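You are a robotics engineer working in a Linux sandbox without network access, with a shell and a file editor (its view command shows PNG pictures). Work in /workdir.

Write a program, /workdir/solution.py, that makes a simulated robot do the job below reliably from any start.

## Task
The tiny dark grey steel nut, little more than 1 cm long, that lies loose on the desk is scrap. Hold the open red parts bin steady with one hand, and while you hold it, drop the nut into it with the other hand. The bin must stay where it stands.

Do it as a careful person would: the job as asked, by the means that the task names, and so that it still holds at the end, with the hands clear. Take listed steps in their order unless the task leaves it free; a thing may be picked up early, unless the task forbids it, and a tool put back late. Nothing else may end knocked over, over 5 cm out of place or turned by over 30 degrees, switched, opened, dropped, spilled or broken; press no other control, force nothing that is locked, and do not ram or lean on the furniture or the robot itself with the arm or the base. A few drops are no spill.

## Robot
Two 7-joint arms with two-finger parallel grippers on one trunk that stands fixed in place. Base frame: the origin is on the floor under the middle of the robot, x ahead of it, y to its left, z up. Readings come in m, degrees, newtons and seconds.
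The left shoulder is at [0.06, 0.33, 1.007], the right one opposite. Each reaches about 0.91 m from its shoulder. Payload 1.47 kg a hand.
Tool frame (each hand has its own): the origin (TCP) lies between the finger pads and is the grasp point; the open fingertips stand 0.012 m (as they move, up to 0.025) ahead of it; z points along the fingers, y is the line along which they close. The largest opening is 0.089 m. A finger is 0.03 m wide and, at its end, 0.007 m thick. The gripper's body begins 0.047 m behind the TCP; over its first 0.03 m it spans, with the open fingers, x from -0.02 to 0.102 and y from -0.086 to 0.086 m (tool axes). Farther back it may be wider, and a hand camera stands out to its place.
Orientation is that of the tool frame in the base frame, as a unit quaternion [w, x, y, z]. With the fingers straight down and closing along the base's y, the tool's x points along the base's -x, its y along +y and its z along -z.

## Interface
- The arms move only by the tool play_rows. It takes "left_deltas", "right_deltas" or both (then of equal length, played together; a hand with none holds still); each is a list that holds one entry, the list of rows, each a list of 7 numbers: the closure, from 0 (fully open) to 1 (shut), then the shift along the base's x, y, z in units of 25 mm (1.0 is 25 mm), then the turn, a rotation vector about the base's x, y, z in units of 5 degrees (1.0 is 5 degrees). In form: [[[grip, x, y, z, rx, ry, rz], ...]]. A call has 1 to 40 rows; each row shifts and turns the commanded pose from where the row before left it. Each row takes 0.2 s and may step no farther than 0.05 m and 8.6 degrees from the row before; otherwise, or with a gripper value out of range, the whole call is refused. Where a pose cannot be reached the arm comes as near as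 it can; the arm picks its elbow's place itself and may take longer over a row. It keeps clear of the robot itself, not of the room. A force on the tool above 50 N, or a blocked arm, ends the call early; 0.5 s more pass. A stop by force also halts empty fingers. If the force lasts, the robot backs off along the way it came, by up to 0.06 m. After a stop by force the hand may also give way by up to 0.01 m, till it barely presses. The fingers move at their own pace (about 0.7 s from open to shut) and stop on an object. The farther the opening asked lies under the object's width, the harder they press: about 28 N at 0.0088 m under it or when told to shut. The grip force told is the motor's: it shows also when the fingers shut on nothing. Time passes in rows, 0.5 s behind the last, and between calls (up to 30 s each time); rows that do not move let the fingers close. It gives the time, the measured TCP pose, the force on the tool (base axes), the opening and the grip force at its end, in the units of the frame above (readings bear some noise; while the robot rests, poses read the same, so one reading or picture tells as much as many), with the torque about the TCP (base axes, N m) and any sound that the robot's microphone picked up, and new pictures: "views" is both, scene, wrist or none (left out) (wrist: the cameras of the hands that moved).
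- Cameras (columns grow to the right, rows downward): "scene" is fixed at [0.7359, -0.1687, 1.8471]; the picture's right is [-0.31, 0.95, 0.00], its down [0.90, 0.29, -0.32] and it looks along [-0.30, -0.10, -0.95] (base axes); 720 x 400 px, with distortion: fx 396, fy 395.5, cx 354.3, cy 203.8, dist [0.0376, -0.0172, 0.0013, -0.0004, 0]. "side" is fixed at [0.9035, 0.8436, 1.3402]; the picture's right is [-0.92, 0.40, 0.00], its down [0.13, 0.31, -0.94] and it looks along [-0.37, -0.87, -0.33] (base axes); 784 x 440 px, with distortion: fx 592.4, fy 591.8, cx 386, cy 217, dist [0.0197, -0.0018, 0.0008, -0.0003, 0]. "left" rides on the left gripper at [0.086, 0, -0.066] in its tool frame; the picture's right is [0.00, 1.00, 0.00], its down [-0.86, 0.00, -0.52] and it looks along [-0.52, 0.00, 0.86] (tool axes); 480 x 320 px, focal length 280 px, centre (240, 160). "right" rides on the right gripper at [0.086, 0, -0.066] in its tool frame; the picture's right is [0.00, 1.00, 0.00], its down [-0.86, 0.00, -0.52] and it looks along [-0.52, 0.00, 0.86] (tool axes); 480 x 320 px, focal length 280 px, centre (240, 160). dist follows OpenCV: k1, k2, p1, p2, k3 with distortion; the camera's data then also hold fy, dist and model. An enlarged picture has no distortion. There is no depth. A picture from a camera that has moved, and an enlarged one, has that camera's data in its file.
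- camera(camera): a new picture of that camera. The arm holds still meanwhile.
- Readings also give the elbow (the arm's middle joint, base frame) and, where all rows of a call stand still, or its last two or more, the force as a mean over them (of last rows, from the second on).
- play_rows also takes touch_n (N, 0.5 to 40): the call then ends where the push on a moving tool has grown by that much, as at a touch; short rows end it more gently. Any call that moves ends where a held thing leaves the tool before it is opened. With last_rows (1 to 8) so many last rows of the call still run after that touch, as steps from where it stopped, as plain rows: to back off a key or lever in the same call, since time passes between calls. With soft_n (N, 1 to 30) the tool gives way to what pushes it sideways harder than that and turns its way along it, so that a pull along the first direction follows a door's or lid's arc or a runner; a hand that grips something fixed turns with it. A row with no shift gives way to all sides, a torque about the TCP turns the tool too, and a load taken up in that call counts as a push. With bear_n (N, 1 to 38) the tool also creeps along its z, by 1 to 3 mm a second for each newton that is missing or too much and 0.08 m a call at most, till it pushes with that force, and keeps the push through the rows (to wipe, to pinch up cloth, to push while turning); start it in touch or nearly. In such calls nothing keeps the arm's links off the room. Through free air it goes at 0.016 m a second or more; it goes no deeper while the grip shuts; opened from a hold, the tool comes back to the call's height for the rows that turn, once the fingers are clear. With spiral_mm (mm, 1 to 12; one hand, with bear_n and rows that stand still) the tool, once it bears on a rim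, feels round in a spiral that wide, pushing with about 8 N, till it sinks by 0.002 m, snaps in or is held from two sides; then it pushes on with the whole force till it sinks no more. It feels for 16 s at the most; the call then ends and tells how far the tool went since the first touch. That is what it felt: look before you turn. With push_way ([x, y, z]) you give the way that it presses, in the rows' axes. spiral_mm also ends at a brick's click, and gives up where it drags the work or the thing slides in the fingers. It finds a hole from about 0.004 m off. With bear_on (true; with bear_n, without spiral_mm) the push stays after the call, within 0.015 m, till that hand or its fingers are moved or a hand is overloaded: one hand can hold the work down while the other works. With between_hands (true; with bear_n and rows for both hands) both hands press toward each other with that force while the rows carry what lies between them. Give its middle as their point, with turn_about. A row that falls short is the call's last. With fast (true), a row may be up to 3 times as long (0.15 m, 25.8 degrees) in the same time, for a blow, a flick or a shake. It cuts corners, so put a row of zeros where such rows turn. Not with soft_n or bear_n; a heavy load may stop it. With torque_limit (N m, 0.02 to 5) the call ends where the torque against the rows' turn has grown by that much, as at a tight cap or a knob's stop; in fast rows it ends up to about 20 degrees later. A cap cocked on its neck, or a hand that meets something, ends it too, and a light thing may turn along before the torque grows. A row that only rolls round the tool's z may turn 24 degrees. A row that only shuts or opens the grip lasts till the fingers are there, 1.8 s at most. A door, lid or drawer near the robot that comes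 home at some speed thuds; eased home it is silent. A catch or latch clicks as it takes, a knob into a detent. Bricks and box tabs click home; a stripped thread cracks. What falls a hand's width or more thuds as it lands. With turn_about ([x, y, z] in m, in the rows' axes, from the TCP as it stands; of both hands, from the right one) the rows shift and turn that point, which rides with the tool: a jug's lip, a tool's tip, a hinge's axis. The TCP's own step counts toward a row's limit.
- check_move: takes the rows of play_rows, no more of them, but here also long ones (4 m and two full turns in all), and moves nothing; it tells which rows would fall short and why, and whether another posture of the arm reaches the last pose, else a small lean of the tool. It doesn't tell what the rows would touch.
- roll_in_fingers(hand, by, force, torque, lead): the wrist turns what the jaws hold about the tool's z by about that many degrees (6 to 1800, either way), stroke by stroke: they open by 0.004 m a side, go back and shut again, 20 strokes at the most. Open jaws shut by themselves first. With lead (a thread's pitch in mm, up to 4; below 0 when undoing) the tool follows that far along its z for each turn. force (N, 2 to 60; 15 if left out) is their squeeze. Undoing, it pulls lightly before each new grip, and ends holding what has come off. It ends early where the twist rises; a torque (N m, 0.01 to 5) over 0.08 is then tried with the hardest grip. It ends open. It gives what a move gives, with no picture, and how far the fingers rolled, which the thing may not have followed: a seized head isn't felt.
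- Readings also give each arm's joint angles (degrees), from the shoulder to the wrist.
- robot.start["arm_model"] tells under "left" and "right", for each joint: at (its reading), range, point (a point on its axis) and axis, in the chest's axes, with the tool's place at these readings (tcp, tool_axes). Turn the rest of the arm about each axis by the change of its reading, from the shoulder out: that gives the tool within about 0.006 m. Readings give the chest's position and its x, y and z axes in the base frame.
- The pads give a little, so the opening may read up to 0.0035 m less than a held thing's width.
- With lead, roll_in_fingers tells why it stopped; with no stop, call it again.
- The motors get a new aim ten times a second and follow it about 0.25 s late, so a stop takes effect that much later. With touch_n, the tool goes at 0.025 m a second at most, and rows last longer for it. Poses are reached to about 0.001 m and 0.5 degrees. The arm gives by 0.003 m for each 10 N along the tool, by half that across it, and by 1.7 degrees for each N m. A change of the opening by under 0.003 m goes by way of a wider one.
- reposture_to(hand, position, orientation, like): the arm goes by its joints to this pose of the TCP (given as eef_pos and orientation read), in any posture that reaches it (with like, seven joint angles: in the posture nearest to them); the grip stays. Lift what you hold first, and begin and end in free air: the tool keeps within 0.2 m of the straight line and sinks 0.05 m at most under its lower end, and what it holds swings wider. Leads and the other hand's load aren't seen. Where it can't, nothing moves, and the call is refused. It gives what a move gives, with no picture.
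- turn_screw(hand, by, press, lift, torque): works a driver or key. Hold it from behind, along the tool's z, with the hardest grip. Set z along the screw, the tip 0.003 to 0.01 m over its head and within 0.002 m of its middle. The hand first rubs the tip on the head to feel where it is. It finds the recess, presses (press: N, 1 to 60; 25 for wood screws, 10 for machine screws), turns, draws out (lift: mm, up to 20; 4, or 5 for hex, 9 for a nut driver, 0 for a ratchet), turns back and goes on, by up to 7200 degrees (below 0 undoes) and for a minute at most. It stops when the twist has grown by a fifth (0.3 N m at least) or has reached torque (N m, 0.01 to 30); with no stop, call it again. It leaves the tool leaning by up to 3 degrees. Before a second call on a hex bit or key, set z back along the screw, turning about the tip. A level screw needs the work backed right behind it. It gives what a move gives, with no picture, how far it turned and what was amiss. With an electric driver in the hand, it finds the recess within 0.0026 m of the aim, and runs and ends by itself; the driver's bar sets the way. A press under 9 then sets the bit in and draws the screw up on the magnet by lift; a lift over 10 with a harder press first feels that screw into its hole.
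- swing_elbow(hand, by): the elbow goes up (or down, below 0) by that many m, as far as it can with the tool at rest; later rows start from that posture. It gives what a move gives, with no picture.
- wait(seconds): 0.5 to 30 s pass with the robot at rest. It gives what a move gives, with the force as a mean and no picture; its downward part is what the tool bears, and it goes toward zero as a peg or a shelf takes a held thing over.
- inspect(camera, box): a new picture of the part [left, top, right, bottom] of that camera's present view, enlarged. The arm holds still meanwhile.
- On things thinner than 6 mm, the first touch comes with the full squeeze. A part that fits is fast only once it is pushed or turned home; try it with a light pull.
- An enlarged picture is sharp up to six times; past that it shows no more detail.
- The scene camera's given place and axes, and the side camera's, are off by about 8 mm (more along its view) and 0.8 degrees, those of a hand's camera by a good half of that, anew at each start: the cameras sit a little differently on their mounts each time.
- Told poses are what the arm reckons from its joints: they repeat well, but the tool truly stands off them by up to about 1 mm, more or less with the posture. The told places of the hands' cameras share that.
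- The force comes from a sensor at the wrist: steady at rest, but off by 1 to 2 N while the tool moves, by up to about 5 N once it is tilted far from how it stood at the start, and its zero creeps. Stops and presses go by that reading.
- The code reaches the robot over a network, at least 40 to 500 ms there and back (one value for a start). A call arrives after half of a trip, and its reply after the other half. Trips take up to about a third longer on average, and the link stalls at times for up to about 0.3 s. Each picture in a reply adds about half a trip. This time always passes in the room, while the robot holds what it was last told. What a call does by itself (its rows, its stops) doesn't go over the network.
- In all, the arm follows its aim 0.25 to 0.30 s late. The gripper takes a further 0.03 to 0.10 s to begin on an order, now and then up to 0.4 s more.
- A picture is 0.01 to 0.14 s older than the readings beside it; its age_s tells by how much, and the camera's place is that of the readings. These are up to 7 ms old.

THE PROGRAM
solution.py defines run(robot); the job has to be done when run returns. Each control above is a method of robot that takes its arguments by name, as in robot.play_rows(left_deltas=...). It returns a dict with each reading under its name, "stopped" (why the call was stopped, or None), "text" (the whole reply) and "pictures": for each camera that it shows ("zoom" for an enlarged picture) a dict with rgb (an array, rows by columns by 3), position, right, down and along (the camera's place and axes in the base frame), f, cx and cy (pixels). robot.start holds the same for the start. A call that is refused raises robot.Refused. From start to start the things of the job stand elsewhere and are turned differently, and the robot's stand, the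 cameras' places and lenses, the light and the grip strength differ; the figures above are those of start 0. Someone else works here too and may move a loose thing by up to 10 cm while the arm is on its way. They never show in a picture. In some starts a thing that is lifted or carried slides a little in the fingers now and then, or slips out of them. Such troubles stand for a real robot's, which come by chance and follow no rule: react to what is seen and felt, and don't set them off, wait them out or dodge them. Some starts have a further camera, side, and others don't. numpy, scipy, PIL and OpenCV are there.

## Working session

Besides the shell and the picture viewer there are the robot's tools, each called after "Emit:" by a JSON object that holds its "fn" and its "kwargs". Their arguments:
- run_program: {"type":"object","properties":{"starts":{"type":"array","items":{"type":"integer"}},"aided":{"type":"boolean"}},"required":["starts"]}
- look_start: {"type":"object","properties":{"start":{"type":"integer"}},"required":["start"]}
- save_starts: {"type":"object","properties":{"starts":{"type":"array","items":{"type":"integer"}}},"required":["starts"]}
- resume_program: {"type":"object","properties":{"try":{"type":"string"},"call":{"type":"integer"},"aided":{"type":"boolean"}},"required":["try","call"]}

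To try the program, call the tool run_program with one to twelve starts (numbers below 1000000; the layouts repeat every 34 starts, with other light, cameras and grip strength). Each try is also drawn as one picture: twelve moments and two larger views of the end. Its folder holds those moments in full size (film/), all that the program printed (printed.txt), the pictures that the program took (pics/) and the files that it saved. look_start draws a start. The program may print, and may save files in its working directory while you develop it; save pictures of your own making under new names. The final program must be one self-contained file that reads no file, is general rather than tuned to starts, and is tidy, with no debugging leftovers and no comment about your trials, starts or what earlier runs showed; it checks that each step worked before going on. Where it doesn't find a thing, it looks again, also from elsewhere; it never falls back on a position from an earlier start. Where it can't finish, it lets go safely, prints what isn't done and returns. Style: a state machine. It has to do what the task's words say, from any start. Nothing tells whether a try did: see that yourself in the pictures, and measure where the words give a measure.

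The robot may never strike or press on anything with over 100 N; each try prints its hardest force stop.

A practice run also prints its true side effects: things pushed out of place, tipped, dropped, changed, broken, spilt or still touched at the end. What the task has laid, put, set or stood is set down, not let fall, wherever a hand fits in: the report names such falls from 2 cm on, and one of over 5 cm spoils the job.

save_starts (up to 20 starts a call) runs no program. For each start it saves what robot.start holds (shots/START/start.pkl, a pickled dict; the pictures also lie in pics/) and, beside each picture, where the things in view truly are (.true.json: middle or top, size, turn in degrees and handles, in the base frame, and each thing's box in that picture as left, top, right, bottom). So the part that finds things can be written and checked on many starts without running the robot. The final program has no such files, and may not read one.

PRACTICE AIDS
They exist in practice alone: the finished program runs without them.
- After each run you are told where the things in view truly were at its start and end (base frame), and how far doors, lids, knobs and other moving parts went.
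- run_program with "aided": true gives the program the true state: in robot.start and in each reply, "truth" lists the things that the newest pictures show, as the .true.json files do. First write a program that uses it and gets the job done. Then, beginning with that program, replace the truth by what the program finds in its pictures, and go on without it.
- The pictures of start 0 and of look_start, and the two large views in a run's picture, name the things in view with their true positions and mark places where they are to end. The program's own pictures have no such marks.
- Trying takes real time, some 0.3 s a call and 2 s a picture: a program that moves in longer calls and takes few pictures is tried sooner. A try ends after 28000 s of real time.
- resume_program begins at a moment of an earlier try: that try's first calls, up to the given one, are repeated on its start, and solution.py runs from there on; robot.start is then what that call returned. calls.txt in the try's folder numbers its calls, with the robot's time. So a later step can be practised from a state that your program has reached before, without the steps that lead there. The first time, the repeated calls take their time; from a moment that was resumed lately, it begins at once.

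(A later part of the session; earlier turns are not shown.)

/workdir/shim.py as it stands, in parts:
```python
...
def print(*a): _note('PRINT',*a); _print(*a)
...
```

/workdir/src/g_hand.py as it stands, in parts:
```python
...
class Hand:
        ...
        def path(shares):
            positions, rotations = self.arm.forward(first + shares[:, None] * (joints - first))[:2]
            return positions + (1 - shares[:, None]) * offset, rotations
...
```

```bash
cd /workdir && cat src/b_vision.py src/c_nut.py
```

```text
# ---------------------------------------------------------------- pictures

class View:
    """One picture with its camera's geometry. Pixel coordinates are array indices."""

    def __init__(self, picture):
        self.rgb = np.asarray(picture["rgb"])[..., :3].astype(np.float32)
        self.origin = np.array(picture["position"], float)
        self.axes = np.array([picture["right"], picture["down"], picture["along"]], float)
        self.f = np.array([picture["f"], picture.get("fy", picture["f"])], float)
        self.centre = np.array([picture["cx"], picture["cy"]], float) - 0.5
        self.dist = np.array(picture.get("dist", np.zeros(5)), float)
        self.height, self.width = self.rgb.shape[:2]
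        self.hidden = np.zeros((self.height, self.width), bool)

    def _distort(self, xy):
        k1, k2, p1, p2, k3 = self.dist
        x, y = xy[..., 0], xy[..., 1]
        r2 = np.minimum(x * x + y * y, 2.0)
        radial = 1 + r2 * (k1 + r2 * (k2 + r2 * k3))
        return np.stack([x * radial + 2 * p1 * x * y + p2 * (r2 + 2 * x * x),
                         y * radial + p1 * (r2 + 2 * y * y) + 2 * p2 * x * y], -1)

    def project(self, points):
        local = (np.asarray(points, float) - self.origin) @ self.axes.T
        xy = np.clip(local[..., :2] / np.maximum(local[..., 2:], 1e-6), -5, 5)
        return self._distort(xy) * self.f + self.centre

    def rays(self, pixels):
        seen = (np.asarray(pixels, float) - self.centre) / self.f
        xy = seen.copy()
        for _ in range(5):
            xy += seen - self._distort(xy)
        return unit(np.concatenate([xy, np.ones_like(xy[..., :1])], -1) @ self.axes)

    def on_level(self, pixels, z):
        """Where the pixels' rays meet the level plane at height z."""
        rays = self.rays(pixels)
        return self.origin + rays * (z - self.origin[2]) / np.minimum(rays[..., 2:], -1e-3)

    def inside(self, pixels, margin=0):
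        u, v = pixels[..., 0], pixels[..., 1]
        return (u >= margin) & (v >= margin) & (u <= self.width - 1 - margin) & (v <= self.height - 1 - margin)


def sample(image, pixels):
    """Bilinear samples of a one-channel image at an array of (column, row)."""
    return ndimage.map_coordinates(image, [pixels[..., 1], pixels[..., 0]], order=1, mode="nearest")


def disc(radius):
    size = 2 * max(1, int(round(radius))) + 1
    return cv2.getStructuringElement(cv2.MORPH_ELLIPSE, (size, size))


def largest_part(mask):
    labels, count = ndimage.label(mask)
    if count == 0:
        return mask
    return labels == 1 + np.argmax(np.bincount(labels.ravel())[1:])


# ---------------------------------------------------------------- the bin

def slab(x, y, z):
    """A box from its three (low, high) ranges, as (middle, half size)."""
    ranges = np.array([x, y, z], float)
    return ranges.mean(1), (ranges[:, 1] - ranges[:, 0]) / 2


EDGE_INSET = 0.7  # pixels by which the red patch's edge pixels lie inside the true outline
HALF_W, HALF_L = BIN_WIDTH / 2, BIN_LENGTH / 2
BIN_HULL = [slab((-HALF_W, HALF_W), (-HALF_L, HALF_L), (0, BIN_HEIGHT))]
LONG_WALLS = [slab((-HALF_W, WALL - HALF_W), (-HALF_L, HALF_L), (0, BIN_HEIGHT)),
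              slab((HALF_W - WALL, HALF_W), (-HALF_L, HALF_L), (0, BIN_HEIGHT))]
BIN_OUTLINE = LONG_WALLS + [slab((-HALF_W, HALF_W), (HALF_L - WALL, HALF_L), (0, BIN_HEIGHT)),
                            slab((-HALF_W, HALF_W), (-HALF_L, HALF_L), (0, BIN_FRONT))]
BIN_RIM = [slab((-HALF_W, HALF_W), (-HALF_L, HALF_L), (BIN_HEIGHT - WALL, BIN_HEIGHT))]
BIN_OBSTACLE = LONG_WALLS + [slab((-HALF_W, HALF_W), (HALF_L - LEDGE, HALF_L), (0, BIN_HEIGHT)),
                             slab((-HALF_W, HALF_W), (-HALF_L, LEDGE - HALF_L), (0, BIN_HEIGHT))]


def to_local(pose, points):
    """Base-frame points in the frame of a thing standing at pose = (x, y, z, yaw)."""
    return (points - pose[:3]) @ yaw_matrix(pose[3])


def to_base(pose, points):
    return np.asarray(points, float) @ yaw_matrix(pose[3]).T + pose[:3]


def ray_gaps(pose, boxes, origin, rays):
    """By how much each ray passes the boxes (m); below zero where it goes through one."""
    start, rays = to_local(pose, origin), rays @ yaw_matrix(pose[3])
    normals = unit(np.cross(rays[:, None], np.eye(3)))
    gaps = [(np.abs(normals @ (start - middle)) - np.abs(normals) @ half).max(1) for middle, half in boxes]
    return np.min(gaps, 0)


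def red_mask(view):
    r, g, b = np.moveaxis(cv2.GaussianBlur(view.rgb, (0, 0), 0.7), -1, 0)
    red = (r - np.maximum(g, b) > 0.28 * r + 3) & (g - b < 0.16 * r + 3)
    return cv2.morphologyEx(red.astype(np.uint8), cv2.MORPH_OPEN, disc(1)) > 0


class BinSighting:
    """The red patch in one view, against which poses of the bin are tried."""

    def __init__(self, view):
        self.view = view
        red = red_mask(view) & ~view.hidden
        joined = cv2.dilate(red.astype(np.uint8), disc(2)) > 0
        self.mask = ndimage.binary_fill_holes(red & largest_part(joined | view.hidden))
        self.area = int(self.mask.sum())
        self.usable = self.area >= 300
        if not self.usable:
            return
        rows, columns = np.nonzero(self.mask)
        self.middle = np.array([columns.mean(), rows.mean()])
        contours = cv2.findContours(self.mask.astype(np.uint8), cv2.RETR_EXTERNAL, cv2.CHAIN_APPROX_NONE)[0]
        edge = np.concatenate([c[:, 0] for c in contours])
        edge = edge[view.inside(edge, 2)]
        edge = edge[~ndimage.binary_dilation(view.hidden, iterations=3)[edge[:, 1], edge[:, 0]]]
        self.edge = view.rays(edge[::max(1, len(edge) // 400)])
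        self.usable = len(edge) >= 40
        pad = 0.4 * np.sqrt(self.area)
        u, v = np.meshgrid(np.linspace(max(columns.min() - pad, 0), min(columns.max() + pad, view.width - 1), 48),
                           np.linspace(max(rows.min() - pad, 0), min(rows.max() + pad, view.height - 1), 40))
        grid = np.stack([u.ravel(), v.ravel()], -1).round().astype(int)
        grid = grid[~view.hidden[grid[:, 1], grid[:, 0]]]
        self.grid, self.grid_red = view.rays(grid), self.mask[grid[:, 1], grid[:, 0]]

    def overlap(self, pose):
        inside = ray_gaps(pose, BIN_OUTLINE, self.view.origin, self.grid) < 0
        return (inside & self.grid_red).sum() / max(1, (inside | self.grid_red).sum())

    def misfit(self, pose, boxes=BIN_OUTLINE):
        """How far each edge pixel lies off the bin's outline, or off its rim (a wall seen at a
        grazing angle mirrors the desk and doesn't look red), in units of the view's precision."""
        pixel = np.linalg.norm(pose[:3] + UP * BIN_HEIGHT * 0.8 - self.view.origin) / self.view.f[0]
        outline, rim = (ray_gaps(pose, shape, self.view.origin, self.edge) + EDGE_INSET * pixel
                        for shape in (boxes, BIN_RIM))
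        return np.where(np.abs(rim) < np.abs(outline), rim, outline) / max(pixel, 0.0008)

    def agrees(self, pose):
        return self.usable and self.overlap(pose) > 0.75 and np.mean(np.abs(self.misfit(pose)) < 5) > 0.6

    def locate(self, level, level_sigma):
        """The best pose of the bin in this view alone, and its overlap with the red patch."""
        if not self.usable:
            return None, 0.0
        middle = self.view.on_level(self.middle, level + BIN_HEIGHT * 0.55)
        seeds = [fit_bin([self], np.array([middle[0], middle[1], level, yaw]), level_sigma, (15.0, 5.0), BIN_HULL)
                 for yaw in np.arange(6) * np.pi / 6]
        seeds.sort(key=self.overlap, reverse=True)
        fits = [fit_bin([self], np.array([x, y, level, yaw + flip]), level_sigma)
                for x, y, _, yaw in seeds[:2] for flip in (0, np.pi)]
        best = max(fits, key=self.quality)
        return best, self.overlap(best)

    def quality(self, pose):
        return self.overlap(pose) + 0.2 * np.mean(np.abs(self.misfit(pose)) < 1.5)


def fit_bin(sightings, guess, level_sigma, scales=(8.0, 2.5, 0.8), boxes=BIN_OUTLINE):
    """The pose near the guess that suits all sightings, its height held to the guess's within level_sigma."""
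    def residuals(pose, scale):
        parts = [[(pose[2] - guess[2]) / level_sigma]]
        for sighting in sightings:
            off = sighting.misfit(pose, boxes)
            parts.append(np.sign(off) * scale * np.sqrt(np.log1p((off / scale) ** 2) * 25 / len(off)))
        return np.concatenate(parts)

    pose = guess
    for scale in scales:
        pose = least_squares(residuals, pose, args=(scale,), x_scale=[0.01, 0.01, 0.01, 0.1], max_nfev=25).x
    return pose


# ---------------------------------------------------------------- the desk and the nut

def nut_corners():
    block = itertools.product((-NUT_LENGTH / 2, NUT_LENGTH / 2), (-NUT_WIDTH / 2, NUT_WIDTH / 2), (0, NUT_BLOCK))
    turns = np.arange(12) * np.pi / 6
    boss = np.stack([np.cos(turns) * NUT_BOSS / 2, np.sin(turns) * NUT_BOSS / 2, np.full(12, NUT_HEIGHT)], -1)
    return np.concatenate([list(block), boss])


NUT_CORNERS = nut_corners()


def nut_outline(view, pose):
    return cv2.convexHull(view.project(to_base(pose, NUT_CORNERS)).astype(np.float32))[:, 0]


def desk_mask(view, anchor):
    """Pixels that look like the bare desk top, whose colour is read around the anchor point."""
    rgb = cv2.GaussianBlur(view.rgb, (0, 0), 0.8)
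    grey = rgb.mean(-1)
    hue = rgb / (rgb.sum(-1, keepdims=True) + 1)
    v, u = np.mgrid[:view.height:4, :view.width:4]
    near = np.linalg.norm(view.on_level(np.stack([u, v], -1), anchor[2]) - anchor, axis=-1) < 0.25
    near &= ~view.hidden[::4, ::4] & (hue[::4, ::4].max(-1) < 0.42)
    if near.sum() < 30:
        return np.zeros_like(view.hidden)
    bright = near & (grey[::4, ::4] > 0.8 * np.percentile(grey[::4, ::4][near], 90))
    level, tint = np.median(grey[::4, ::4][bright]), np.median(hue[::4, ::4][bright], 0)
    alike = (grey > 0.58 * level) & (np.abs(hue - tint).max(-1) < 0.03) & ~view.hidden
    labels, count = ndimage.label(cv2.morphologyEx(alike.astype(np.uint8), cv2.MORPH_OPEN, disc(1)))
    votes = np.bincount(labels[::4, ::4][bright], minlength=count + 1)
    votes[0] = 0
    return (votes > 0.12 * max(1, votes.max()))[labels]


def find_specks(view, surface, level):
    """Nut-sized dark spots that stand free on the surface, as (score, point), best first."""
    if not surface.any():
        return []
    grey = cv2.GaussianBlur(view.rgb.mean(-1), (0, 0), 0.6)
    rows, columns = np.nonzero(surface)
    ranges = np.linalg.norm(view.on_level(np.stack([columns, rows], -1)[::50], level) - view.origin, axis=-1)
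    span = view.f[0] * NUT_LENGTH / np.percentile(ranges, 10)
    smooth = cv2.medianBlur(grey, 5)
    shade = 1 - grey / (cv2.morphologyEx(smooth, cv2.MORPH_CLOSE, np.ones((int(2 * span) | 1,) * 2)) + 1)
    enclosed = cv2.morphologyEx(surface.astype(np.uint8), cv2.MORPH_CLOSE, np.ones((int(2 * span) | 1,) * 2)) > 0
    found = []
    for threshold in (0.18, 0.3):
        count, labels, stats, middles = cv2.connectedComponentsWithStats(((shade > threshold) & enclosed).astype(np.uint8))
        for i in np.nonzero((stats[:, 4] >= 4) & (stats[:, 4] < 4 * span ** 2))[0]:
            point = view.on_level(middles[i], level + NUT_HEIGHT / 2) - UP * NUT_HEIGHT / 2
            score = speck_score(view, surface, grey, labels == i, point)
            if score > 0:
                found.append((score, point))
    return distinct(found, 0.015)


def speck_score(view, surface, grey, blob, point):
    """0 to 1: how well a blob matches the nut in size, shape, darkness and clear surroundings."""
    pixels = np.argwhere(blob)[:, ::-1].astype(np.float32)
    outlines = [nut_outline(view, np.append(point, yaw)) for yaw in np.arange(4) * np.pi / 4]
    area = np.mean([cv2.contourArea(o) for o in outlines])
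    length = np.mean([max(cv2.minAreaRect(o)[1]) for o in outlines])
    if area < 3 or not view.inside(pixels, 2).all():
        return 0.0
    size = np.log(len(pixels) / (area + length))
    stretch = np.log((max(cv2.minAreaRect(pixels)[1]) + 1) / (length + 0.7))
    turns = np.arange(32) * np.pi / 16
    ring = pixels.mean(0) + (0.85 * length + 2) * np.stack([np.cos(turns), np.sin(turns)], -1)
    ring = ring[sample(view.hidden.astype(np.float32), ring) < 0.01]
    if len(ring) < 12:
        return 0.0
    around = sample(grey, ring)
    clear = np.mean((sample(surface.astype(np.float32), ring) > 0.5) & (np.abs(around / np.median(around) - 1) < 0.2))
    contrast = 1 - np.percentile(grey[blob], 25) / np.median(around)
    colour = view.rgb[blob].mean(0)
    if clear < 0.55 or contrast < 0.15 or colour.max() > 0.48 * colour.sum():
        return 0.0
    return float(np.exp(-(size / 0.8) ** 2 - (stretch / 0.45) ** 2) * clear ** 2 * min(1.0, contrast / 0.35))


def distinct(found, apart):
    """The best of each group of (score, point) that lie close together, best first."""
    kept = []
    for score, point in sorted(found, key=lambda item: -item[0]):
        if all(np.linalg.norm(point[:2] - other[:2]) > apart for _, other in kept):
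            kept.append((score, point))
    return kept


def fit_nut(view, point):
    """The nut's pose (x, y, z, yaw) near a point, from its outline, and the contrast along that outline."""
    scale = view.f[0] / np.linalg.norm(point - view.origin)
    reach = max(1.0, 0.0003 * scale)
    image = np.log(cv2.GaussianBlur(view.rgb.mean(-1), (0, 0), 0.6 * reach) + 10)
    covered = view.hidden.astype(np.float32)

    def contrast(pose, shifts):
        corners = nut_outline(view, pose)
        sides = np.roll(corners, -1, 0) - corners
        ends = np.cumsum(np.linalg.norm(sides, axis=-1))
        along = (np.arange(60) + 0.5) / 60 * ends[-1]
        index = np.searchsorted(ends, along)
        direction = unit(sides[index])
        at = corners[index] + sides[index] - direction * (ends[index] - along)[:, None] + shifts[:, None]
        outward = direction[:, ::-1] * [reach, -reach]
        step = np.tanh(5 * (sample(image, at + outward) - sample(image, at - outward)))
        return (step * (1 - sample(covered, at))).mean(-1)

    offsets = np.arange(-0.0035, 0.0036, 0.0005) * scale
    shifts = combinations(offsets, offsets).T
    trials = []
    for yaw in np.radians(np.arange(0, 180, 7.5)):
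        scores = contrast(np.append(point, yaw), shifts)
        moved = view.on_level(view.project(point) + shifts[np.argmax(scores)], point[2])
        trials.append((scores.max(), np.append(moved, yaw)))
    coarse = max(trials, key=lambda trial: trial[0])[1]
    steps = np.array([[0.0005, 0, 0, 0], [0, 0.0005, 0, 0], [0, 0, 0, 0.08]])
    result = minimize(lambda p: -contrast(coarse + p @ steps, np.zeros((1, 2)))[0], np.zeros(3), method="Nelder-Mead",
                      options={"initial_simplex": np.vstack([np.zeros(3), np.eye(3)]), "xatol": 0.05, "fatol": 1e-3})
    return coarse + result.x @ steps, -result.fun


def nut_in_bin(view, pose):
    """Where a nut-sized patch that isn't red lies on the bin's floor, or None."""
    v, u = np.mgrid[:view.height, :view.width]
    pixels = np.stack([u, v], -1)
    floor = to_local(pose, view.on_level(pixels, pose[2] + WALL + NUT_HEIGHT / 2))
    region = (np.abs(floor[..., 0]) < HALF_W - WALL) & (np.abs(floor[..., 1]) < HALF_L - WALL) & ~view.hidden
    rgb = cv2.GaussianBlur(view.rgb, (0, 0), 0.8)
    redness = (rgb[..., 0] - rgb[..., 1]) / (rgb[..., 0] + 10)
    span = view.f[0] * NUT_LENGTH / np.linalg.norm(pose[:3] - view.origin)
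    backdrop = cv2.morphologyEx(redness, cv2.MORPH_CLOSE, np.ones((int(2.5 * span) | 1,) * 2))
    pale = region & (backdrop > 0.25) & (redness < 0.65 * backdrop)
    count, labels, stats, middles = cv2.connectedComponentsWithStats(pale.astype(np.uint8))
    for i in np.argsort(-stats[1:, 4]) + 1:
        around = (cv2.dilate((labels == i).astype(np.uint8), disc(0.5 * span)) > 0) & (labels != i) & ~view.hidden
        if (0.12 * span ** 2 < stats[i, 4] < 1.6 * span ** 2 and stats[i, 2:4].max() < 2 * span
                and np.mean(redness[around] > 0.2) > 0.85):
            return view.on_level(middles[i], pose[2] + WALL + NUT_HEIGHT / 2)
    return None


class Clutter:
    """A map of where, around the nut, the desk is not bare."""
    CELL, RADIUS, HEIGHT = 0.002, 0.2, 0.035

    def __init__(self, view, surface, centre):
        self.corner = centre - [self.RADIUS, self.RADIUS, 0]
        steps = np.arange(0, 2 * self.RADIUS, self.CELL)
        x, y = np.meshgrid(steps, steps)
        cells = self.corner + np.stack([x, y, np.zeros_like(x)], -1)
        pixels = view.project(cells)
        unseen = ~view.inside(pixels, 3) | (sample(ndimage.binary_dilation(view.hidden, iterations=4) * 1.0, pixels) > 0)
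        bare = (sample(surface * 1.0, pixels) > 0.5) | (np.linalg.norm(cells - centre, axis=-1) < 0.011)
        taken = ndimage.binary_opening(~bare & ~unseen)
        taken[0, 0] = True
        self.distance = ndimage.distance_transform_edt(~taken) * self.CELL

    def distance_at(self, points):
        return sample(self.distance, (points[..., :2] - self.corner[:2]) / self.CELL)

    def gap(self, balls):
        """The least distance between each set of balls and whatever lies there."""
        above = np.maximum(balls[..., 2] - self.corner[2] - self.HEIGHT, 0)
        return (np.hypot(self.distance_at(balls), above) - balls[..., 3]).min(-1)
```

```bash
cd /workdir && cat src/d_camera.py src/e_arm.py src/f_plan.py dev.py
```

```text
# ---------------------------------------------------------------- the hand cameras

def tip_ahead(opening):
    """How far the fingertips stand ahead of the TCP: they ride on a swinging linkage."""
    return np.sqrt(0.055 ** 2 - (opening / 2 - 0.009) ** 2) - 0.0299


def finger_edges(opening):
    """Points on the fingers' outline as the hand camera sees it (tool frame), each with
    a second point a little farther along its edge and a third one inside the finger."""
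    tip, pad = tip_ahead(opening), opening / 2
    edges = [((0.0151, pad + 0.0032, tip - 0.0009), (0.0151, pad + 0.0058, tip - 0.0009)),
             ((0.016, pad + 0.0068, tip - 0.005), (0.016, pad + 0.0068, tip - 0.016)),
             ((0.010, pad, tip - 0.0008), (-0.010, pad, tip - 0.0008)),
             ((-0.0143, pad, tip - 0.006), (-0.0143, pad, tip - 0.020))]
    points = []
    for side, (a, b), share in itertools.product((1, -1), np.array(edges), np.linspace(0, 1, 6)):
        on_edge = a + share * (b - a)
        points.append(np.array([on_edge, on_edge + 0.05 * (b - a), (0.012, pad + 0.003, tip - 0.012)]) * [1, side, 1])
    return np.array(points)


def finger_blocks(opening):
    """Corners of boxes that cover the fingers and their links (tool frame)."""
    tip, pad = tip_ahead(opening), opening / 2
    ranges = [((-0.016, 0.016), (pad, pad + 0.007), (tip - 0.042, tip)),
              ((-0.015, 0.015), (pad, pad + 0.013), (tip - 0.045, tip - 0.011)),
              ((-0.018, 0.018), (pad - 0.002, pad + 0.022), (tip - 0.058, tip - 0.036))]
    return [np.array(list(itertools.product(*r))) * [1, side, 1] for r in ranges for side in (1, -1)]


class HandCamera:
    """A wrist camera. It sits a little off its told place; the fingers in its pictures show by how much."""

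    def __init__(self):
        self.shift, self.roll = np.zeros(3), 0.0
        self.open_hand_pictures = []

    @staticmethod
    def _project(view, tool, points, shift, roll):
        turned = (tool[0] + (points - shift) @ tool[1].T - view.origin) @ view.axes.T @ yaw_matrix(roll)
        return turned[..., :2] / turned[..., 2:] * view.f + view.centre

    def calibrate(self, picture, tool, opening):
        """Fit the camera's offset to the outline of the wide open fingers, over all such pictures so far."""
        view = View(picture)
        self.open_hand_pictures.append(np.sqrt(cv2.GaussianBlur(view.rgb.max(-1), (0, 0), 0.6)))
        image = np.mean(self.open_hand_pictures, 0)
        edges = finger_edges(opening)
        pixels = self._project(view, tool, edges, np.zeros(3), 0.0)
        normals = unit(pixels[:, 1] - pixels[:, 0])[:, ::-1] * [1, -1]
        normals *= np.sign(np.sum(normals * (pixels[:, 0] - pixels[:, 2]), -1, keepdims=True))

        def rise(at, normal):
            return sample(image, at + normal) - sample(image, at - normal)

        sideways, ahead = np.arange(-0.011, 0.0111, 0.0008), np.arange(-0.018, 0.0181, 0.0012)
        shifts = np.stack(np.meshgrid(sideways, sideways, ahead), -1).reshape(-1, 1, 3) @ view.axes @ tool[1]
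        scores = np.clip(rise(self._project(view, tool, edges[:, 0], shifts, 0.0), 1.6 * normals), -1, 2).mean(1)
        fit = np.append(shifts[np.argmax(scores), 0], 0.0)
        for span in (3.0, 2.0):
            across = np.linspace(-span, span, 25)
            at = self._project(view, tool, edges[:, 0], fit[:3], fit[3])
            rises = rise(at[:, None] + across[:, None] * normals[:, None], 0.7 * normals[:, None])
            weights = np.maximum(rises - 0.6 * rises.max(1, keepdims=True), 0) + 1e-9
            seen = at + normals * ((weights @ across) / weights.sum(1))[:, None]
            trust = np.clip(rises.max(1), 0, 1)

            def residuals(p):
                off = np.sum((self._project(view, tool, edges[:, 0], p[:3], p[3]) - seen) * normals, -1)
                return np.append(trust * off, p[3] / 0.02)
            result = least_squares(residuals, fit, loss="soft_l1", f_scale=0.3, x_scale=[1e-3, 1e-3, 1e-3, 1e-2])
            fit = result.x
        good = np.mean((trust > 0.4) & (np.abs(result.fun[:-1]) < 0.8)) > 0.7
        self.dbg = (fit, result.fun[:-1] / np.maximum(trust, 0.05), trust)
        if good:
            self.shift, self.roll = fit[:3], fit[3]
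        return good

    def view(self, picture, tool, opening):
        """The picture as a View with the mount's offset applied and the fingers masked."""
        view = View(picture)
        view.origin = view.origin + tool[1] @ self.shift
        view.axes = yaw_matrix(self.roll).T @ view.axes
        mask = np.zeros(view.hidden.shape, np.uint8)
        for block in finger_blocks(opening):
            corners = view.project(tool[0] + block @ tool[1].T).round().astype(np.int32)
            cv2.fillConvexPoly(mask, cv2.convexHull(corners), 1)
        view.hidden = cv2.dilate(mask, disc(view.f[0] / 140)) > 0
        return view


# ---------------------------------------------------------------- the arms' geometry

def turn(vectors):
    return Rotation.from_rotvec(vectors).as_matrix()


def orientation(heading, lean=0.0, bank=0.0):
    """Tool axes with the fingers down and the camera toward the heading. Lean swings the
    fingers toward the heading, bank swings them to its left."""
    angles = np.stack(np.broadcast_arrays(heading, -np.asarray(lean), np.pi + np.asarray(bank)), -1)
    return Rotation.from_euler("ZYX", angles).as_matrix()


def combinations(*choices):
    return np.array(list(itertools.product(*choices)), float).T


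def shortfall(value, wanted):
    """0 where the value is as large as wanted, growing to 1 as it falls to zero."""
    return np.maximum(1 - value / wanted, 0) ** 2


def finger_balls(opening):
    """Balls (x, y, z, radius in the tool frame) that fill out the fingers."""
    tip, pad = tip_ahead(opening), opening / 2
    balls = [(x, pad + 0.0035, tip - back, 0.004) for x in (-0.012, 0, 0.012) for back in (0.004, 0.010)]
    balls += [(x, pad + 0.006, tip - back, 0.007) for x in (-0.010, 0.010) for back in (0.019, 0.030)]
    return np.concatenate([np.array(balls) * [1, side, 1, 1] for side in (1, -1)])


def palm_balls(opening):
    """Balls that fill out the rest of the hand: links, body, camera and wrist."""
    tip, pad = tip_ahead(opening), opening / 2
    knuckle = np.interp(opening, (0.0, 0.027, 0.089), (0.052, 0.064, 0.086))
    paired = [(x, pad + 0.011, tip - 0.045, 0.010) for x in (-0.008, 0.008)]
    paired += [(0, pad + 0.026, tip - 0.062, 0.012), (0, knuckle - 0.009, tip - 0.073, 0.011)]
    paired += [(x, y, -0.059, 0.015) for x in (-0.011, 0.011) for y in (0.012, 0.037)]
    paired += [(0, 0.025, -0.085, 0.031), (0, 0.020, -0.115, 0.035), (0, 0.012, -0.142, 0.039)]
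    single = [(-0.042, 0, -0.092, 0.021), (-0.042, 0, -0.111, 0.021), (0.092, 0, -0.084, 0.023),
              (0.068, 0, -0.104, 0.012), (0.050, 0, -0.118, 0.012)]
    single += [(0, 0, z, 0.047) for z in (-0.17, -0.21, -0.25)]
    return np.concatenate([paired, np.array(paired) * [1, -1, 1, 1], single])


def place_balls(balls, positions, rotations):
    """The tool-frame balls at each of several tool poses, in the base frame."""
    centres = positions[:, None] + balls[:, :3] @ rotations.transpose(0, 2, 1)
    return np.concatenate([centres, np.broadcast_to(balls[:, 3:], centres.shape[:2] + (1,))], -1)


def hand_balls(opening, positions, rotations):
    return place_balls(np.concatenate([finger_balls(opening), palm_balls(opening)]), positions, rotations)


def gap_to_bin(balls, pose):
    """The least distance between each set of balls and the bin's walls."""
    local = to_local(pose, balls[..., :3]).astype(np.float32)
    gaps = [np.linalg.norm(np.maximum(np.abs(local - middle.astype(np.float32)) - half.astype(np.float32), 0), axis=-1)
            for middle, half in BIN_OBSTACLE]
    return (np.min(gaps, 0) - balls[..., 3]).min(-1)


def gap_between(balls, others):
    """The least distance between each set of balls and one other set."""
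    flat = balls.reshape(-1, 4)
    return ((cdist(flat[:, :3], others[:, :3]) - others[:, 3]).min(1) - flat[:, 3]).reshape(balls.shape[:-1]).min(-1)


class Arm:
    """Kinematics of one arm, for many postures at a time. Angles in radians."""

    def __init__(self, start, side):
        model = start["arm_model"][side]
        chest, frame = np.array(start["chest position"]), np.array(start["chest axes"])
        self.reference = np.radians(model["at"])
        self.limits = np.radians(model["range"])
        self.points = chest + np.array(model["point"]) @ frame
        self.axes = unit(np.array(model["axis"]) @ frame)
        self.tcp = chest + np.array(model["tcp"]) @ frame
        self.tool = Rotation.from_matrix((np.array(model["tool_axes"]) @ frame).T).as_matrix()
        self.shoulder = self.points[1]
        self.length = np.linalg.norm(np.diff(self.points[[1, 3, 5]], axis=0), axis=-1).sum()

    def forward(self, joints):
        """TCP positions, tool axes, and the joints' places and axes."""
        rotation, shift = np.tile(np.eye(3), (len(joints), 1, 1)), np.zeros((len(joints), 3))
        points, axes = [], []
        for point, axis, angles in zip(self.points, self.axes, (joints - self.reference).T):
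            points.append(rotation @ point + shift)
            axes.append(rotation @ axis)
            rotation = rotation @ turn(angles[:, None] * axis)
            shift = points[-1] - rotation @ point
        return rotation @ self.tcp + shift, rotation @ self.tool, np.stack(points, 1), np.stack(axes, 1)

    def bearing(self, points):
        return np.arctan2(points[..., 1] - self.shoulder[1], points[..., 0] - self.shoulder[0])

    def may_reach(self, positions, rotations):
        """A quick test that rules out poses far beyond the arm's length."""
        return np.linalg.norm(positions - WRIST_LENGTH * rotations[..., 2] - self.shoulder, axis=-1) < self.length + 0.08

    def inverse(self, positions, rotations):
        """Joints with the elbow straight up for each pose, and whether they reach it within their ranges."""
        joints = np.tile(np.radians([0.0, 35.0, 0.0, 110.0, 0.0, 60.0, 0.0]), (len(positions), 1))
        joints[:, 0] = np.sign(self.axes[0, 2]) * self.bearing(positions - WRIST_LENGTH * rotations[..., 2])
        _, seed, _, axes = self.forward(joints)
        joints[:, 6] = np.arctan2(np.sum(np.cross(seed[..., 0], rotations[..., 0]) * axes[:, 6], -1),
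                                  np.sum(seed[..., 0] * rotations[..., 0], -1))
        low, high = (self.limits + JOINT_MARGIN * np.array([1, -1])).T
        reached, open_cases = np.zeros(len(joints), bool), np.arange(len(joints))
        for _ in range(30):
            position, rotation, points, axes = self.forward(joints[open_cases])
            twist = Rotation.from_matrix(rotations[open_cases] @ rotation.transpose(0, 2, 1)).as_rotvec()
            error = np.concatenate([positions[open_cases] - position, 0.3 * twist], -1)
            jacobian = np.concatenate([np.cross(axes, position[:, None] - points), 0.3 * axes], -1)
            jacobian[:, 2] = 0
            normal = jacobian.transpose(0, 2, 1) @ jacobian + 2e-5 * np.eye(6)
            step = (jacobian @ np.linalg.solve(normal, error[..., None]))[..., 0]
            joints[open_cases] += step * np.minimum(1, 0.35 / (np.abs(step).max(1, keepdims=True) + 1e-9))
            joints[:, :6] = np.clip(joints[:, :6], low[:6], high[:6])
            close = np.linalg.norm(error, axis=-1) < 3e-4
            reached[open_cases[close]] = True
            open_cases = open_cases[~close]
            if not len(open_cases):
                break
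        joints[:, 6] = wrap(joints[:, 6])
        return joints, reached & (joints[:, 6] > low[6]) & (joints[:, 6] < high[6]) & (self.slack(joints) > 0.001)

    def slack(self, joints):
        """How much farther the wrist could go from the shoulder."""
        points = self.forward(joints)[2]
        return self.length - np.linalg.norm(points[:, 5] - points[:, 1], axis=-1)

    def strain(self, joints):
        """A cost for postures that are nearly stretched or have a much turned wrist."""
        return 1.5 * shortfall(self.slack(joints), 0.03) + shortfall(np.pi - np.abs(joints[:, 6]), 0.9) + 0.3 * joints[:, 4] ** 2

    def link_balls(self, joints):
        """Balls that fill out the upper arm, the forearm and the wrist."""
        _, _, points, axes = self.forward(joints)
        shoulder, elbow, wrist = points[:, 1], points[:, 3], points[:, 5]
        balls = [(shoulder + (elbow - shoulder) * share, 0.075) for share in (0.0, 0.33, 0.66, 1.0)]
        balls += [(elbow + (wrist - elbow) * share, 0.062) for share in (0.2, 0.4, 0.6, 0.8)]
        balls += [(wrist + axes[:, 5] * aside, 0.05) for aside in (-0.025, 0.025)]
        return np.stack([np.column_stack([centre, np.full(len(joints), radius)]) for centre, radius in balls], 1)

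    def balls(self, joints, opening):
        return np.concatenate([hand_balls(opening, *self.forward(joints)[:2]), self.link_balls(joints)], 1)


# ---------------------------------------------------------------- choosing poses

class Options:
    """Candidate tool poses with a cost each, narrowed down step by step."""

    def __init__(self, **columns):
        self.__dict__.update(columns)

    def __len__(self):
        return len(self.cost)

    def __getitem__(self, which):
        return Options(**{name: column[which] for name, column in self.__dict__.items()})

    def best_first(self, count=None):
        return self[np.argsort(self.cost)[:count]]

    def backed(self, distance):
        """The TCP positions that far back along the fingers."""
        return self.position - distance * self.rotation[..., 2]

    def within_reach(self, arm, back=0.0):
        """Those that the arm reaches, also from that far back along the fingers."""
        kept = self[arm.may_reach(self.position, self.rotation)]
        if len(kept):
            kept.joints, there = arm.inverse(kept.position, kept.rotation)
            kept.entry, before = arm.inverse(kept.backed(back), kept.rotation) if back else (kept.joints, there)
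            kept.cost = kept.cost + arm.strain(kept.joints)
            kept = kept[there & before & (np.abs(kept.entry - kept.joints).max(1) < 1.5)]
        return kept

    def clear_of(self, gaps, least, wanted, weight=1.0):
        """Those with the least gap needed, at a cost where it is smaller than wanted."""
        self.cost = self.cost + weight * shortfall(gaps - least, wanted - least)
        return self[gaps > least]

    def clear_of_bin(self, pose, balls, backs, least, wanted, weight=1.0):
        kept = self
        kept.bin_gap = np.full(len(kept), np.inf)
        for back in backs:
            kept.bin_gap = np.minimum(kept.bin_gap, gap_to_bin(place_balls(balls, kept.backed(back), kept.rotation), pose))
            kept = kept[kept.bin_gap > least]
        return kept.clear_of(kept.bin_gap, least, wanted, weight)

    def clear_of_arm(self, arm, opening, others):
        if not len(self) or others is None:
            return self
        gaps = [gap_between(arm.balls(joints, opening), others) for joints in (self.joints, self.entry)]
        return self.clear_of(np.min(gaps, 0), ARM_GAP, 0.07, 3.0)


def look_options(arm, target, distance, others=None):
    """Poses from which the hand camera has the target in the middle of its picture."""
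    swing, lean = combinations(np.radians(np.arange(-90, 91, 15)), np.radians([0, 15, 30, 45, 55, 65]))
    rotation = orientation(arm.bearing(target) + swing, lean)
    position = target - rotation @ (CAMERA_PLACE + distance * CAMERA_AXIS)
    options = Options(position=position, rotation=rotation, cost=0.4 * swing ** 2 + 2 * (lean - np.radians(28)) ** 2)
    return options.within_reach(arm).clear_of_arm(arm, FULL_OPENING, others).best_first()


def hold_pose(pose, wall, along, facing, lean):
    """The tool pinching a long wall of the bin from above."""
    rotation = orientation(pose[3] + facing * np.pi / 2, lean)
    place = np.stack(np.broadcast_arrays(wall * (HALF_W - WALL / 2), along, BIN_HEIGHT - HOLD_DEPTH), -1)
    return to_base(pose, place) - tip_ahead(WALL) * rotation[..., 2], rotation


def hold_options(arm, pose):
    grips = combinations((-1, 1), BETWEEN_RIBS, (-1, 1), np.radians([-25, -15, 0, 15, 25, 35]))
    position, rotation = hold_pose(pose, *grips)
    options = Options(position=position, rotation=rotation, grip=grips.T, cost=1.5 * grips[3] ** 2)
    options = options.clear_of_bin(pose, palm_balls(HOLD_OPENING), (0.0,), 0.004, 0.008)
    return options.within_reach(arm, HOLD_APPROACH)


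def drop_options(arm, pose):
    """Poses with the fingertips low over the bin's floor and the hand clear of its walls."""
    across, along, height, quarter, lean, bank = combinations(
        (-0.03, -0.015, 0, 0.015, 0.03), np.linspace(-0.075, 0.075, 7), (0.012, 0.026, 0.040, 0.075, 0.12),
        np.arange(4), np.radians([-15, 0, 15, 30]), np.radians([-20, -10, 0, 10, 20]))
    rotation = orientation(pose[3] + quarter * np.pi / 2, lean, bank)
    tips = to_base(pose, np.stack([across, along, WALL + height], -1))
    cost = 30 * height + 4 * (height > 0.045) + 1.5 * (lean ** 2 + bank ** 2) + 5 * np.abs(across) + 2 * np.abs(along)
    options = Options(position=tips - tip_ahead(NUT_OPENING) * rotation[..., 2], rotation=rotation, cost=cost, height=height)
    options = options[arm.may_reach(options.position, options.rotation)]
    balls = np.concatenate([finger_balls(NUT_OPENING)[::3], palm_balls(NUT_OPENING)])
    options = options.clear_of_bin(pose, balls, np.arange(0, DROP_APPROACH, 0.025), 0.009, 0.022, 1.5)
    return options.within_reach(arm, DROP_APPROACH).best_first()


def pick_pose(nut, heading, lean):
    """The tool with its fingertips on the desk and the lowest part of its pads at the nut."""
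    rotation = orientation(heading, lean)
    slope = np.maximum(np.tan(np.abs(lean)), 1e-6)
    side = np.where(lean < 0, -1.0, 1.0)
    inset = side * (np.minimum(NUT_BLOCK / slope, 2 * FINGER_HALF_WIDTH) - NUT_BLOCK * slope) / 2
    corner = np.stack(np.broadcast_arrays(-side * FINGER_HALF_WIDTH, 0.0, tip_ahead(NUT_OPENING)), -1)
    forward = np.stack(np.broadcast_arrays(np.cos(heading), np.sin(heading), 0.0), -1)
    return nut[:3] - inset[..., None] * forward - (rotation @ corner[..., None])[..., 0], rotation


def pick_options(arm, nut, pose, clutter=None, others=None):
    """Grips of the nut: square to it and upright where reach and room allow."""
    skew, lean = combinations(np.radians(np.arange(0, 360, 5)), np.radians([-20, 0, 8, 15, 22, 29, 35, 40, 44, 48, 52, 56]))
    position, rotation = pick_pose(nut, nut[3] + skew, lean)
    cost = (2.5 * np.sin(2 * skew) ** 2 + 0.4 * np.sin(skew) ** 2 + 2.5 * lean ** 2 + 0.5 * (lean != 0)
            + 0.15 * np.abs(wrap(nut[3] + skew - arm.bearing(nut))))
    options = Options(position=position, rotation=rotation, cost=cost, heading=nut[3] + skew, lean=lean)
    balls = np.concatenate([finger_balls(NUT_OPENING), palm_balls(NUT_OPENING)])
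    options = options.clear_of_bin(pose, balls, np.arange(0, PICK_APPROACH, 0.025), 0.007, 0.025, 2.0)
    if clutter is not None and len(options):
        gaps = [clutter.gap(place_balls(balls, options.backed(back), options.rotation)) for back in (0.0, 0.02)]
        camera = options.position + options.rotation @ CAMERA_PLACE
        options.cost += 4 * shortfall(np.min(gaps, 0) + 0.004, 0.016) + 0.5 * shortfall(clutter.distance_at(camera), 0.02)
    options = options.within_reach(arm, PICK_APPROACH)
    if len(options):
        options = options.clear_of(gap_to_bin(arm.link_balls(options.joints), pose), 0.005, 0.03)
    return options.clear_of_arm(arm, NUT_OPENING, others).best_first()


def rank_holds(holder, dropper, pose, nut):
    """The holder's options, each with the cost of the best drop and pick that it leaves room for."""
    holds, drops = hold_options(holder, pose), drop_options(dropper, pose)
    if not len(holds) or not len(drops):
        return holds[:0]
    drops = drops[np.unique(np.geomspace(1, len(drops), 500).astype(int) - 1)]
    drop_balls = dropper.balls(drops.joints, NUT_OPENING)[:, len(finger_balls(0)):]
    picks = pick_options(dropper, nut, pose)[:60] if nut is not None else []
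    for i, balls in enumerate(holder.balls(holds.joints, HOLD_OPENING)[:, len(finger_balls(0)):]):
        gaps = gap_between(drop_balls, balls) - ARM_GAP
        holds.cost[i] += np.min(np.where(gaps > 0.005, drops.cost + 3 * shortfall(gaps, 0.05), np.inf))
        if len(picks):
            gaps = gap_between(dropper.balls(picks.entry, FULL_OPENING), balls) - ARM_GAP
            holds.cost[i] += np.min(picks.cost + 3 * shortfall(gaps, 0.12) + OUT_OF_REACH * (gaps < 0))
        elif nut is not None:
            holds.cost[i] += OUT_OF_REACH + 100 * np.linalg.norm(nut[:3] - dropper.shoulder)
    return holds[np.isfinite(holds.cost)].best_first()
import glob, pickle, json, numpy as np
def load(parts='abcdefgh'):
    g={}
    src=''.join(open(f).read() for f in sorted(glob.glob('/workdir/src/*.py')) if f.split('/')[-1][0] in parts)
    open('/tmp/joined.py','w').write(src)
    exec(compile(src,'/tmp/joined.py','exec'),g); return g
def start(i): return pickle.load(open(f'/workdir/shots/{i}/start.pkl','rb'))
def truth(i,name):
    for j in [i]+[k for k in range(i%34,400,34)]:
        for f in glob.glob(f'/workdir/shots/{j}/pics/*.true.json'):
            for x in json.load(open(f))['things']:
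                if x['name']==name: return np.array([*x['centre'][:2],x['foot_top_z'][0],np.radians(x['yaw'])])
```

View /workdir/runs/005_start1/film.png

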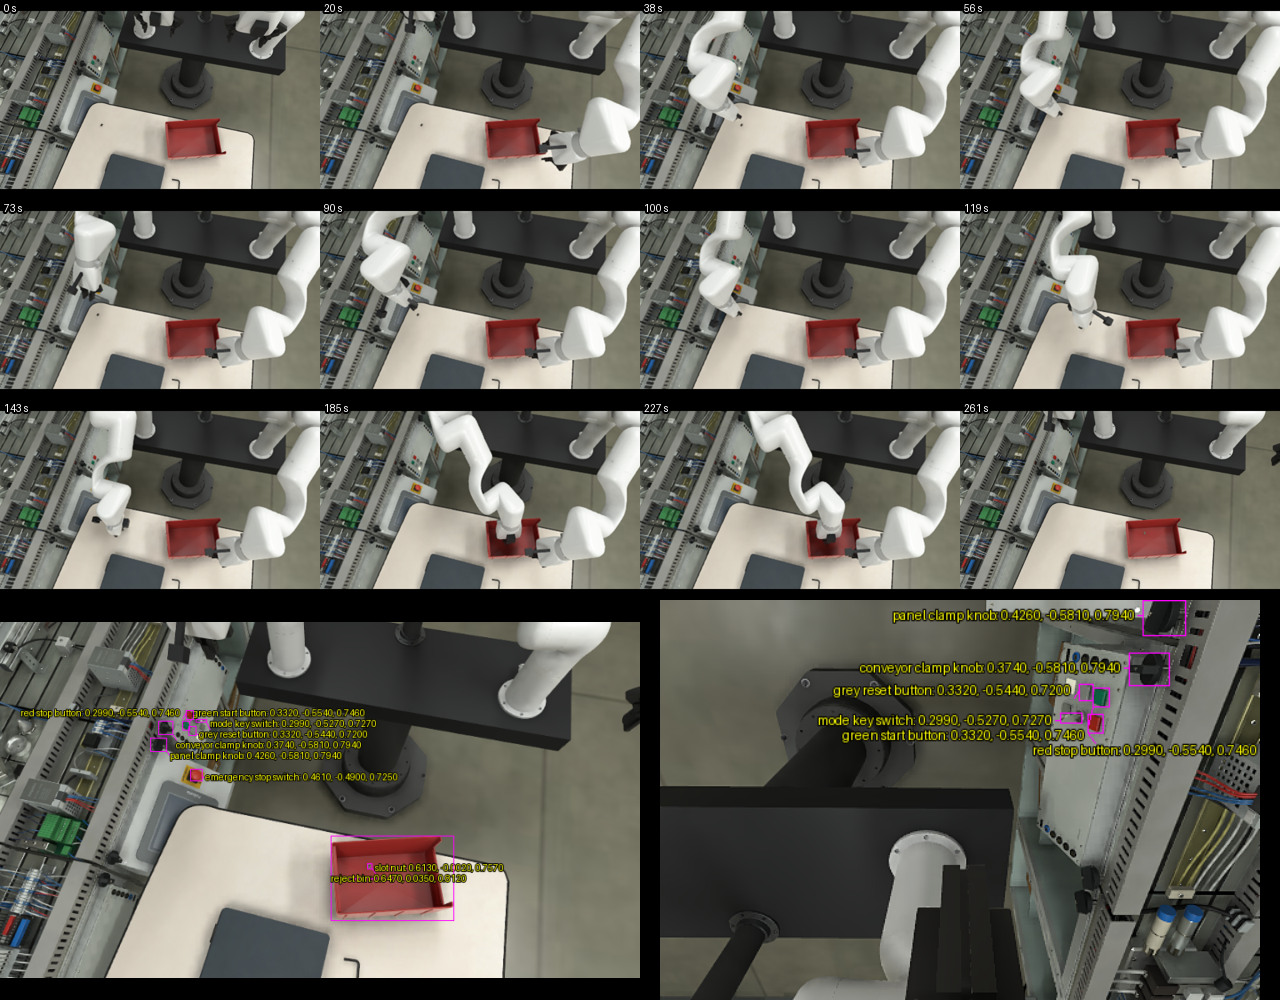

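```bash
cd /workdir && cat > loglib.py <<'E'
import pickle, glob, numpy as np, cv2
def load(run):
    d=glob.glob(f'/workdir/runs/{run}*')[0]
    return pickle.load(open(d+'/log.pkl','rb'))
def calls(log): return [x for x in log if x[0]=='call']
def sheet(imgs,cols,path,labels=None,size=None):
    out=[]
    for i,im in enumerate(imgs):
        im=np.ascontiguousarray(np.clip(im,0,255).astype(np.uint8)[...,:3])
        if size: im=cv2.resize(im,size,interpolation=cv2.INTER_CUBIC)
        if labels: cv2.putText(im,str(labels[i]),(3,14),0,0.45,(255,255,0),1)
        out.append(im)
    while len(out)%cols: out.append(np.zeros_like(out[0]))
    cv2.imwrite(path,np.vstack([np.hstack(out[i:i+cols]) for i in range(0,len(out),cols)])[...,::-1])
E
python3 - <<'E'
import sys; sys.path.insert(0,'/workdir')
from loglib import *
st,log=load('005')
C=calls(log)
for i,(_,n,k,r) in enumerate(C):
    if 16<=i<=110 or i>=144:
        print(i,n,round(r['clock'],1) if 'clock' in r else '', k.get('camera',''), 'touch' if 'touch_n' in k else '', r.get('stopped') and r['stopped'][:50], np.round(r.get('right_eef_pos',0),4), r.get('right_opening'), r.get('right_finger_force'), r.get('right_wrist_force')) if n!='camera' and n!='check_move' and i>66 else None
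r=C[15][3]; print({k:v for k,v in C[14][3].items() if k.startswith('left')})
print(C[15][3].keys())
E
```

```text
68 play_rows 97.9   None [ 0.6106 -0.4337  0.9238] 0.0224 0.1 [0.0, 0.0, -0.3]
70 play_rows 100.5   None [ 0.6129 -0.4377  0.8142] 0.0224 0.0 [-0.1, -0.1, -0.5]
72 play_rows 103.1  touch None [ 0.6108 -0.4352  0.7838] 0.0224 0.0 [0.1, 0.1, -0.4]
74 play_rows 104.6   None [ 0.6123 -0.4337  0.7809] 0.0224 0.0 [0.2, 0.0, -0.1]
75 play_rows 106.6  touch stopped in row 7 (right hand): the force on the to [ 0.6129 -0.4336  0.7753] 0.0224 0.0 [0.2, -0.1, 0.0]
77 play_rows 108.2   None [ 0.6129 -0.4336  0.7754] 0.0081 27.8 [-0.1, -0.3, -0.3]
78 play_rows 109.8   None [ 0.6128 -0.4337  0.7847] 0.0081 27.8 [0.1, -0.1, -0.5]
79 play_rows 113.0   None [ 0.612  -0.434   0.9255] 0.0081 28.2 [-0.2, -0.1, -0.4]
82 play_rows 119.0   stopped in row 24 (right hand): the held thing lef [ 0.6528 -0.2465  0.9373] 0.0 20.0 [0.0, -1.0, 0.1]
83 play_rows 120.8   None [ 0.6519 -0.2453  0.9375] 0.0889 0.0 [0.0, -0.2, -0.3]
84 reposture_to 122.9   None [ 0.6203 -0.2517  0.9485] 0.0889 0.1 [-0.1, -1.2, 0.6]
85 play_rows 124.0   None [ 0.6205 -0.2516  0.9486] 0.0889 0.0 [-0.2, -0.9, 0.6]
87 inspect  right  None 0 None None None
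88 play_rows 126.7   None [ 0.6205 -0.2516  0.9486] 0.0216 0.0 [-0.1, -0.8, 0.6]
90 play_rows 132.2   None [ 0.6511 -0.3022  0.9241] 0.0216 0.0 [0.0, 0.0, -0.2]
92 play_rows 134.8   None [ 0.6515 -0.3028  0.8148] 0.0216 0.1 [-0.1, 0.0, -0.2]
94 play_rows 137.5  touch None [ 0.6515 -0.3042  0.7831] 0.0216 0.0 [0.2, -0.1, -0.5]
96 play_rows 139.0   None [ 0.6527 -0.3047  0.7813] 0.0216 0.0 [0.1, -0.1, -0.3]
97 play_rows 141.3  touch stopped in row 9 (right hand): the force on the to [ 0.6531 -0.3048  0.7751] 0.0216 0.1 [-0.1, -0.4, 0.4]
99 play_rows 142.9   None [ 0.6531 -0.3048  0.7751] 0.0081 27.8 [0.3, -0.2, -0.1]
100 play_rows 144.5   None [ 0.653  -0.3046  0.7849] 0.0081 27.8 [0.2, 0.1, -0.3]
101 play_rows 147.8   None [ 0.6525 -0.304   0.9251] 0.0081 27.7 [0.0, -0.1, -0.4]
104 play_rows 157.3   None [ 0.6385 -0.0882  0.9457] 0.0081 27.8 [0.1, -1.0, -0.1]
105 play_rows 162.5   None [ 0.6098 -0.0034  0.956 ] 0.0081 28.0 [0.3, -0.7, 0.4]
106 play_rows 163.8   None [ 0.6118 -0.0026  0.948 ] 0.0081 27.5 [0.2, -0.8, 0.4]
107 play_rows 171.0  touch None [0.6497 0.01   0.802 ] 0.0081 27.6 [0.1, -0.7, 0.2]
109 play_rows 174.0   None [6.136e-01 7.000e-04 9.384e-01] 0.0081 27.9 [0.0, -0.8, 0.2]
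144 play_rows 243.8   None [ 0.6143 -0.0027  0.9382] 0.0081 29.1 [0.0, -0.6, 0.3]
147 play_rows 246.4   None [ 0.6094 -0.0038  0.9572] 0.0081 28.1 [-0.2, -0.6, 0.0]
148 play_rows 247.6   None [ 0.6127 -0.0018  0.9473] 0.0 22.8 [0.0, -0.5, 0.3]
149 play_rows 248.4  touch stopped in row 2 (right hand): the held thing left [ 0.6127 -0.0019  0.9474] 0.0 23.0 [0.3, -0.7, 0.4]
151 reposture_to 252.1   None [ 0.3594 -0.3795  1.1293] 0.0 23.0 [0.0, -0.1, -0.2]
152 play_rows 253.1   None [ 0.3598 -0.3794  1.1293] 0.0 22.8 [0.0, -0.2, -0.3]
153 play_rows 254.7   None [ 0.3598 -0.3794  1.1293] 0.0 22.6 [0.0, -0.1, -0.3]
154 play_rows 257.6   None [ 0.3598 -0.3794  1.1293] 0.0 22.5 [0.2, -0.3, -0.4]
155 reposture_to 259.8   None [ 0.3598 -0.3793  1.1292] 0.0 22.4 [0.1, -0.6, -0.1]
156 play_rows 260.8   None [ 0.3598 -0.3794  1.1293] 0.0 22.9 [0.2, -0.5, 0.0]
{'left_eef_pos': [0.6995, 0.1215, 0.8741], 'left_orientation': [0.134, 0.781, -0.586, 0.17], 'left_wrist_force': [-0.3, 0.4, 0.1], 'left_mean force': [0.5, 0.26, 0.3], 'left_ft_torque': [-0.65, 0.11, -0.06], 'left_opening': 0.0031, 'left_finger_force': 26.3, 'left_joint angles': [5.4, 37.3, 9.1, 85.6, 22.7, 48.0, -75.6], 'left_elbow': [0.2771, 0.3009, 1.2092], "left joints allow a turn about the tool's z of": [140.0, -270.0]}
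dict_keys(['stopped', 'text', 'taken', 'truth', 'pictures'])
```

```bash
cd /workdir && python3 - <<'E'
import sys; sys.path.insert(0,'/workdir')
from loglib import *
st,log=load('005')
C=calls(log)
ims=[];lab=[]
for i,(_,n,k,r) in enumerate(C):
    if n in('camera','inspect') and (66<=i<=110 or i in (15,150)):
        p=list(r['pictures'].values())[0]; ims.append(p['rgb']); lab.append(f"{i} {k['camera']}")
print(lab)
sheet(ims,4,'pics/a.png',lab,(480,320))
E
```

```text
['15 left', '69 right', '71 right', '73 right', '76 right', '80 left', '86 right', '87 right', '91 right', '93 right', '95 right', '98 right', '102 left', '108 left', '110 left', '150 right']
```

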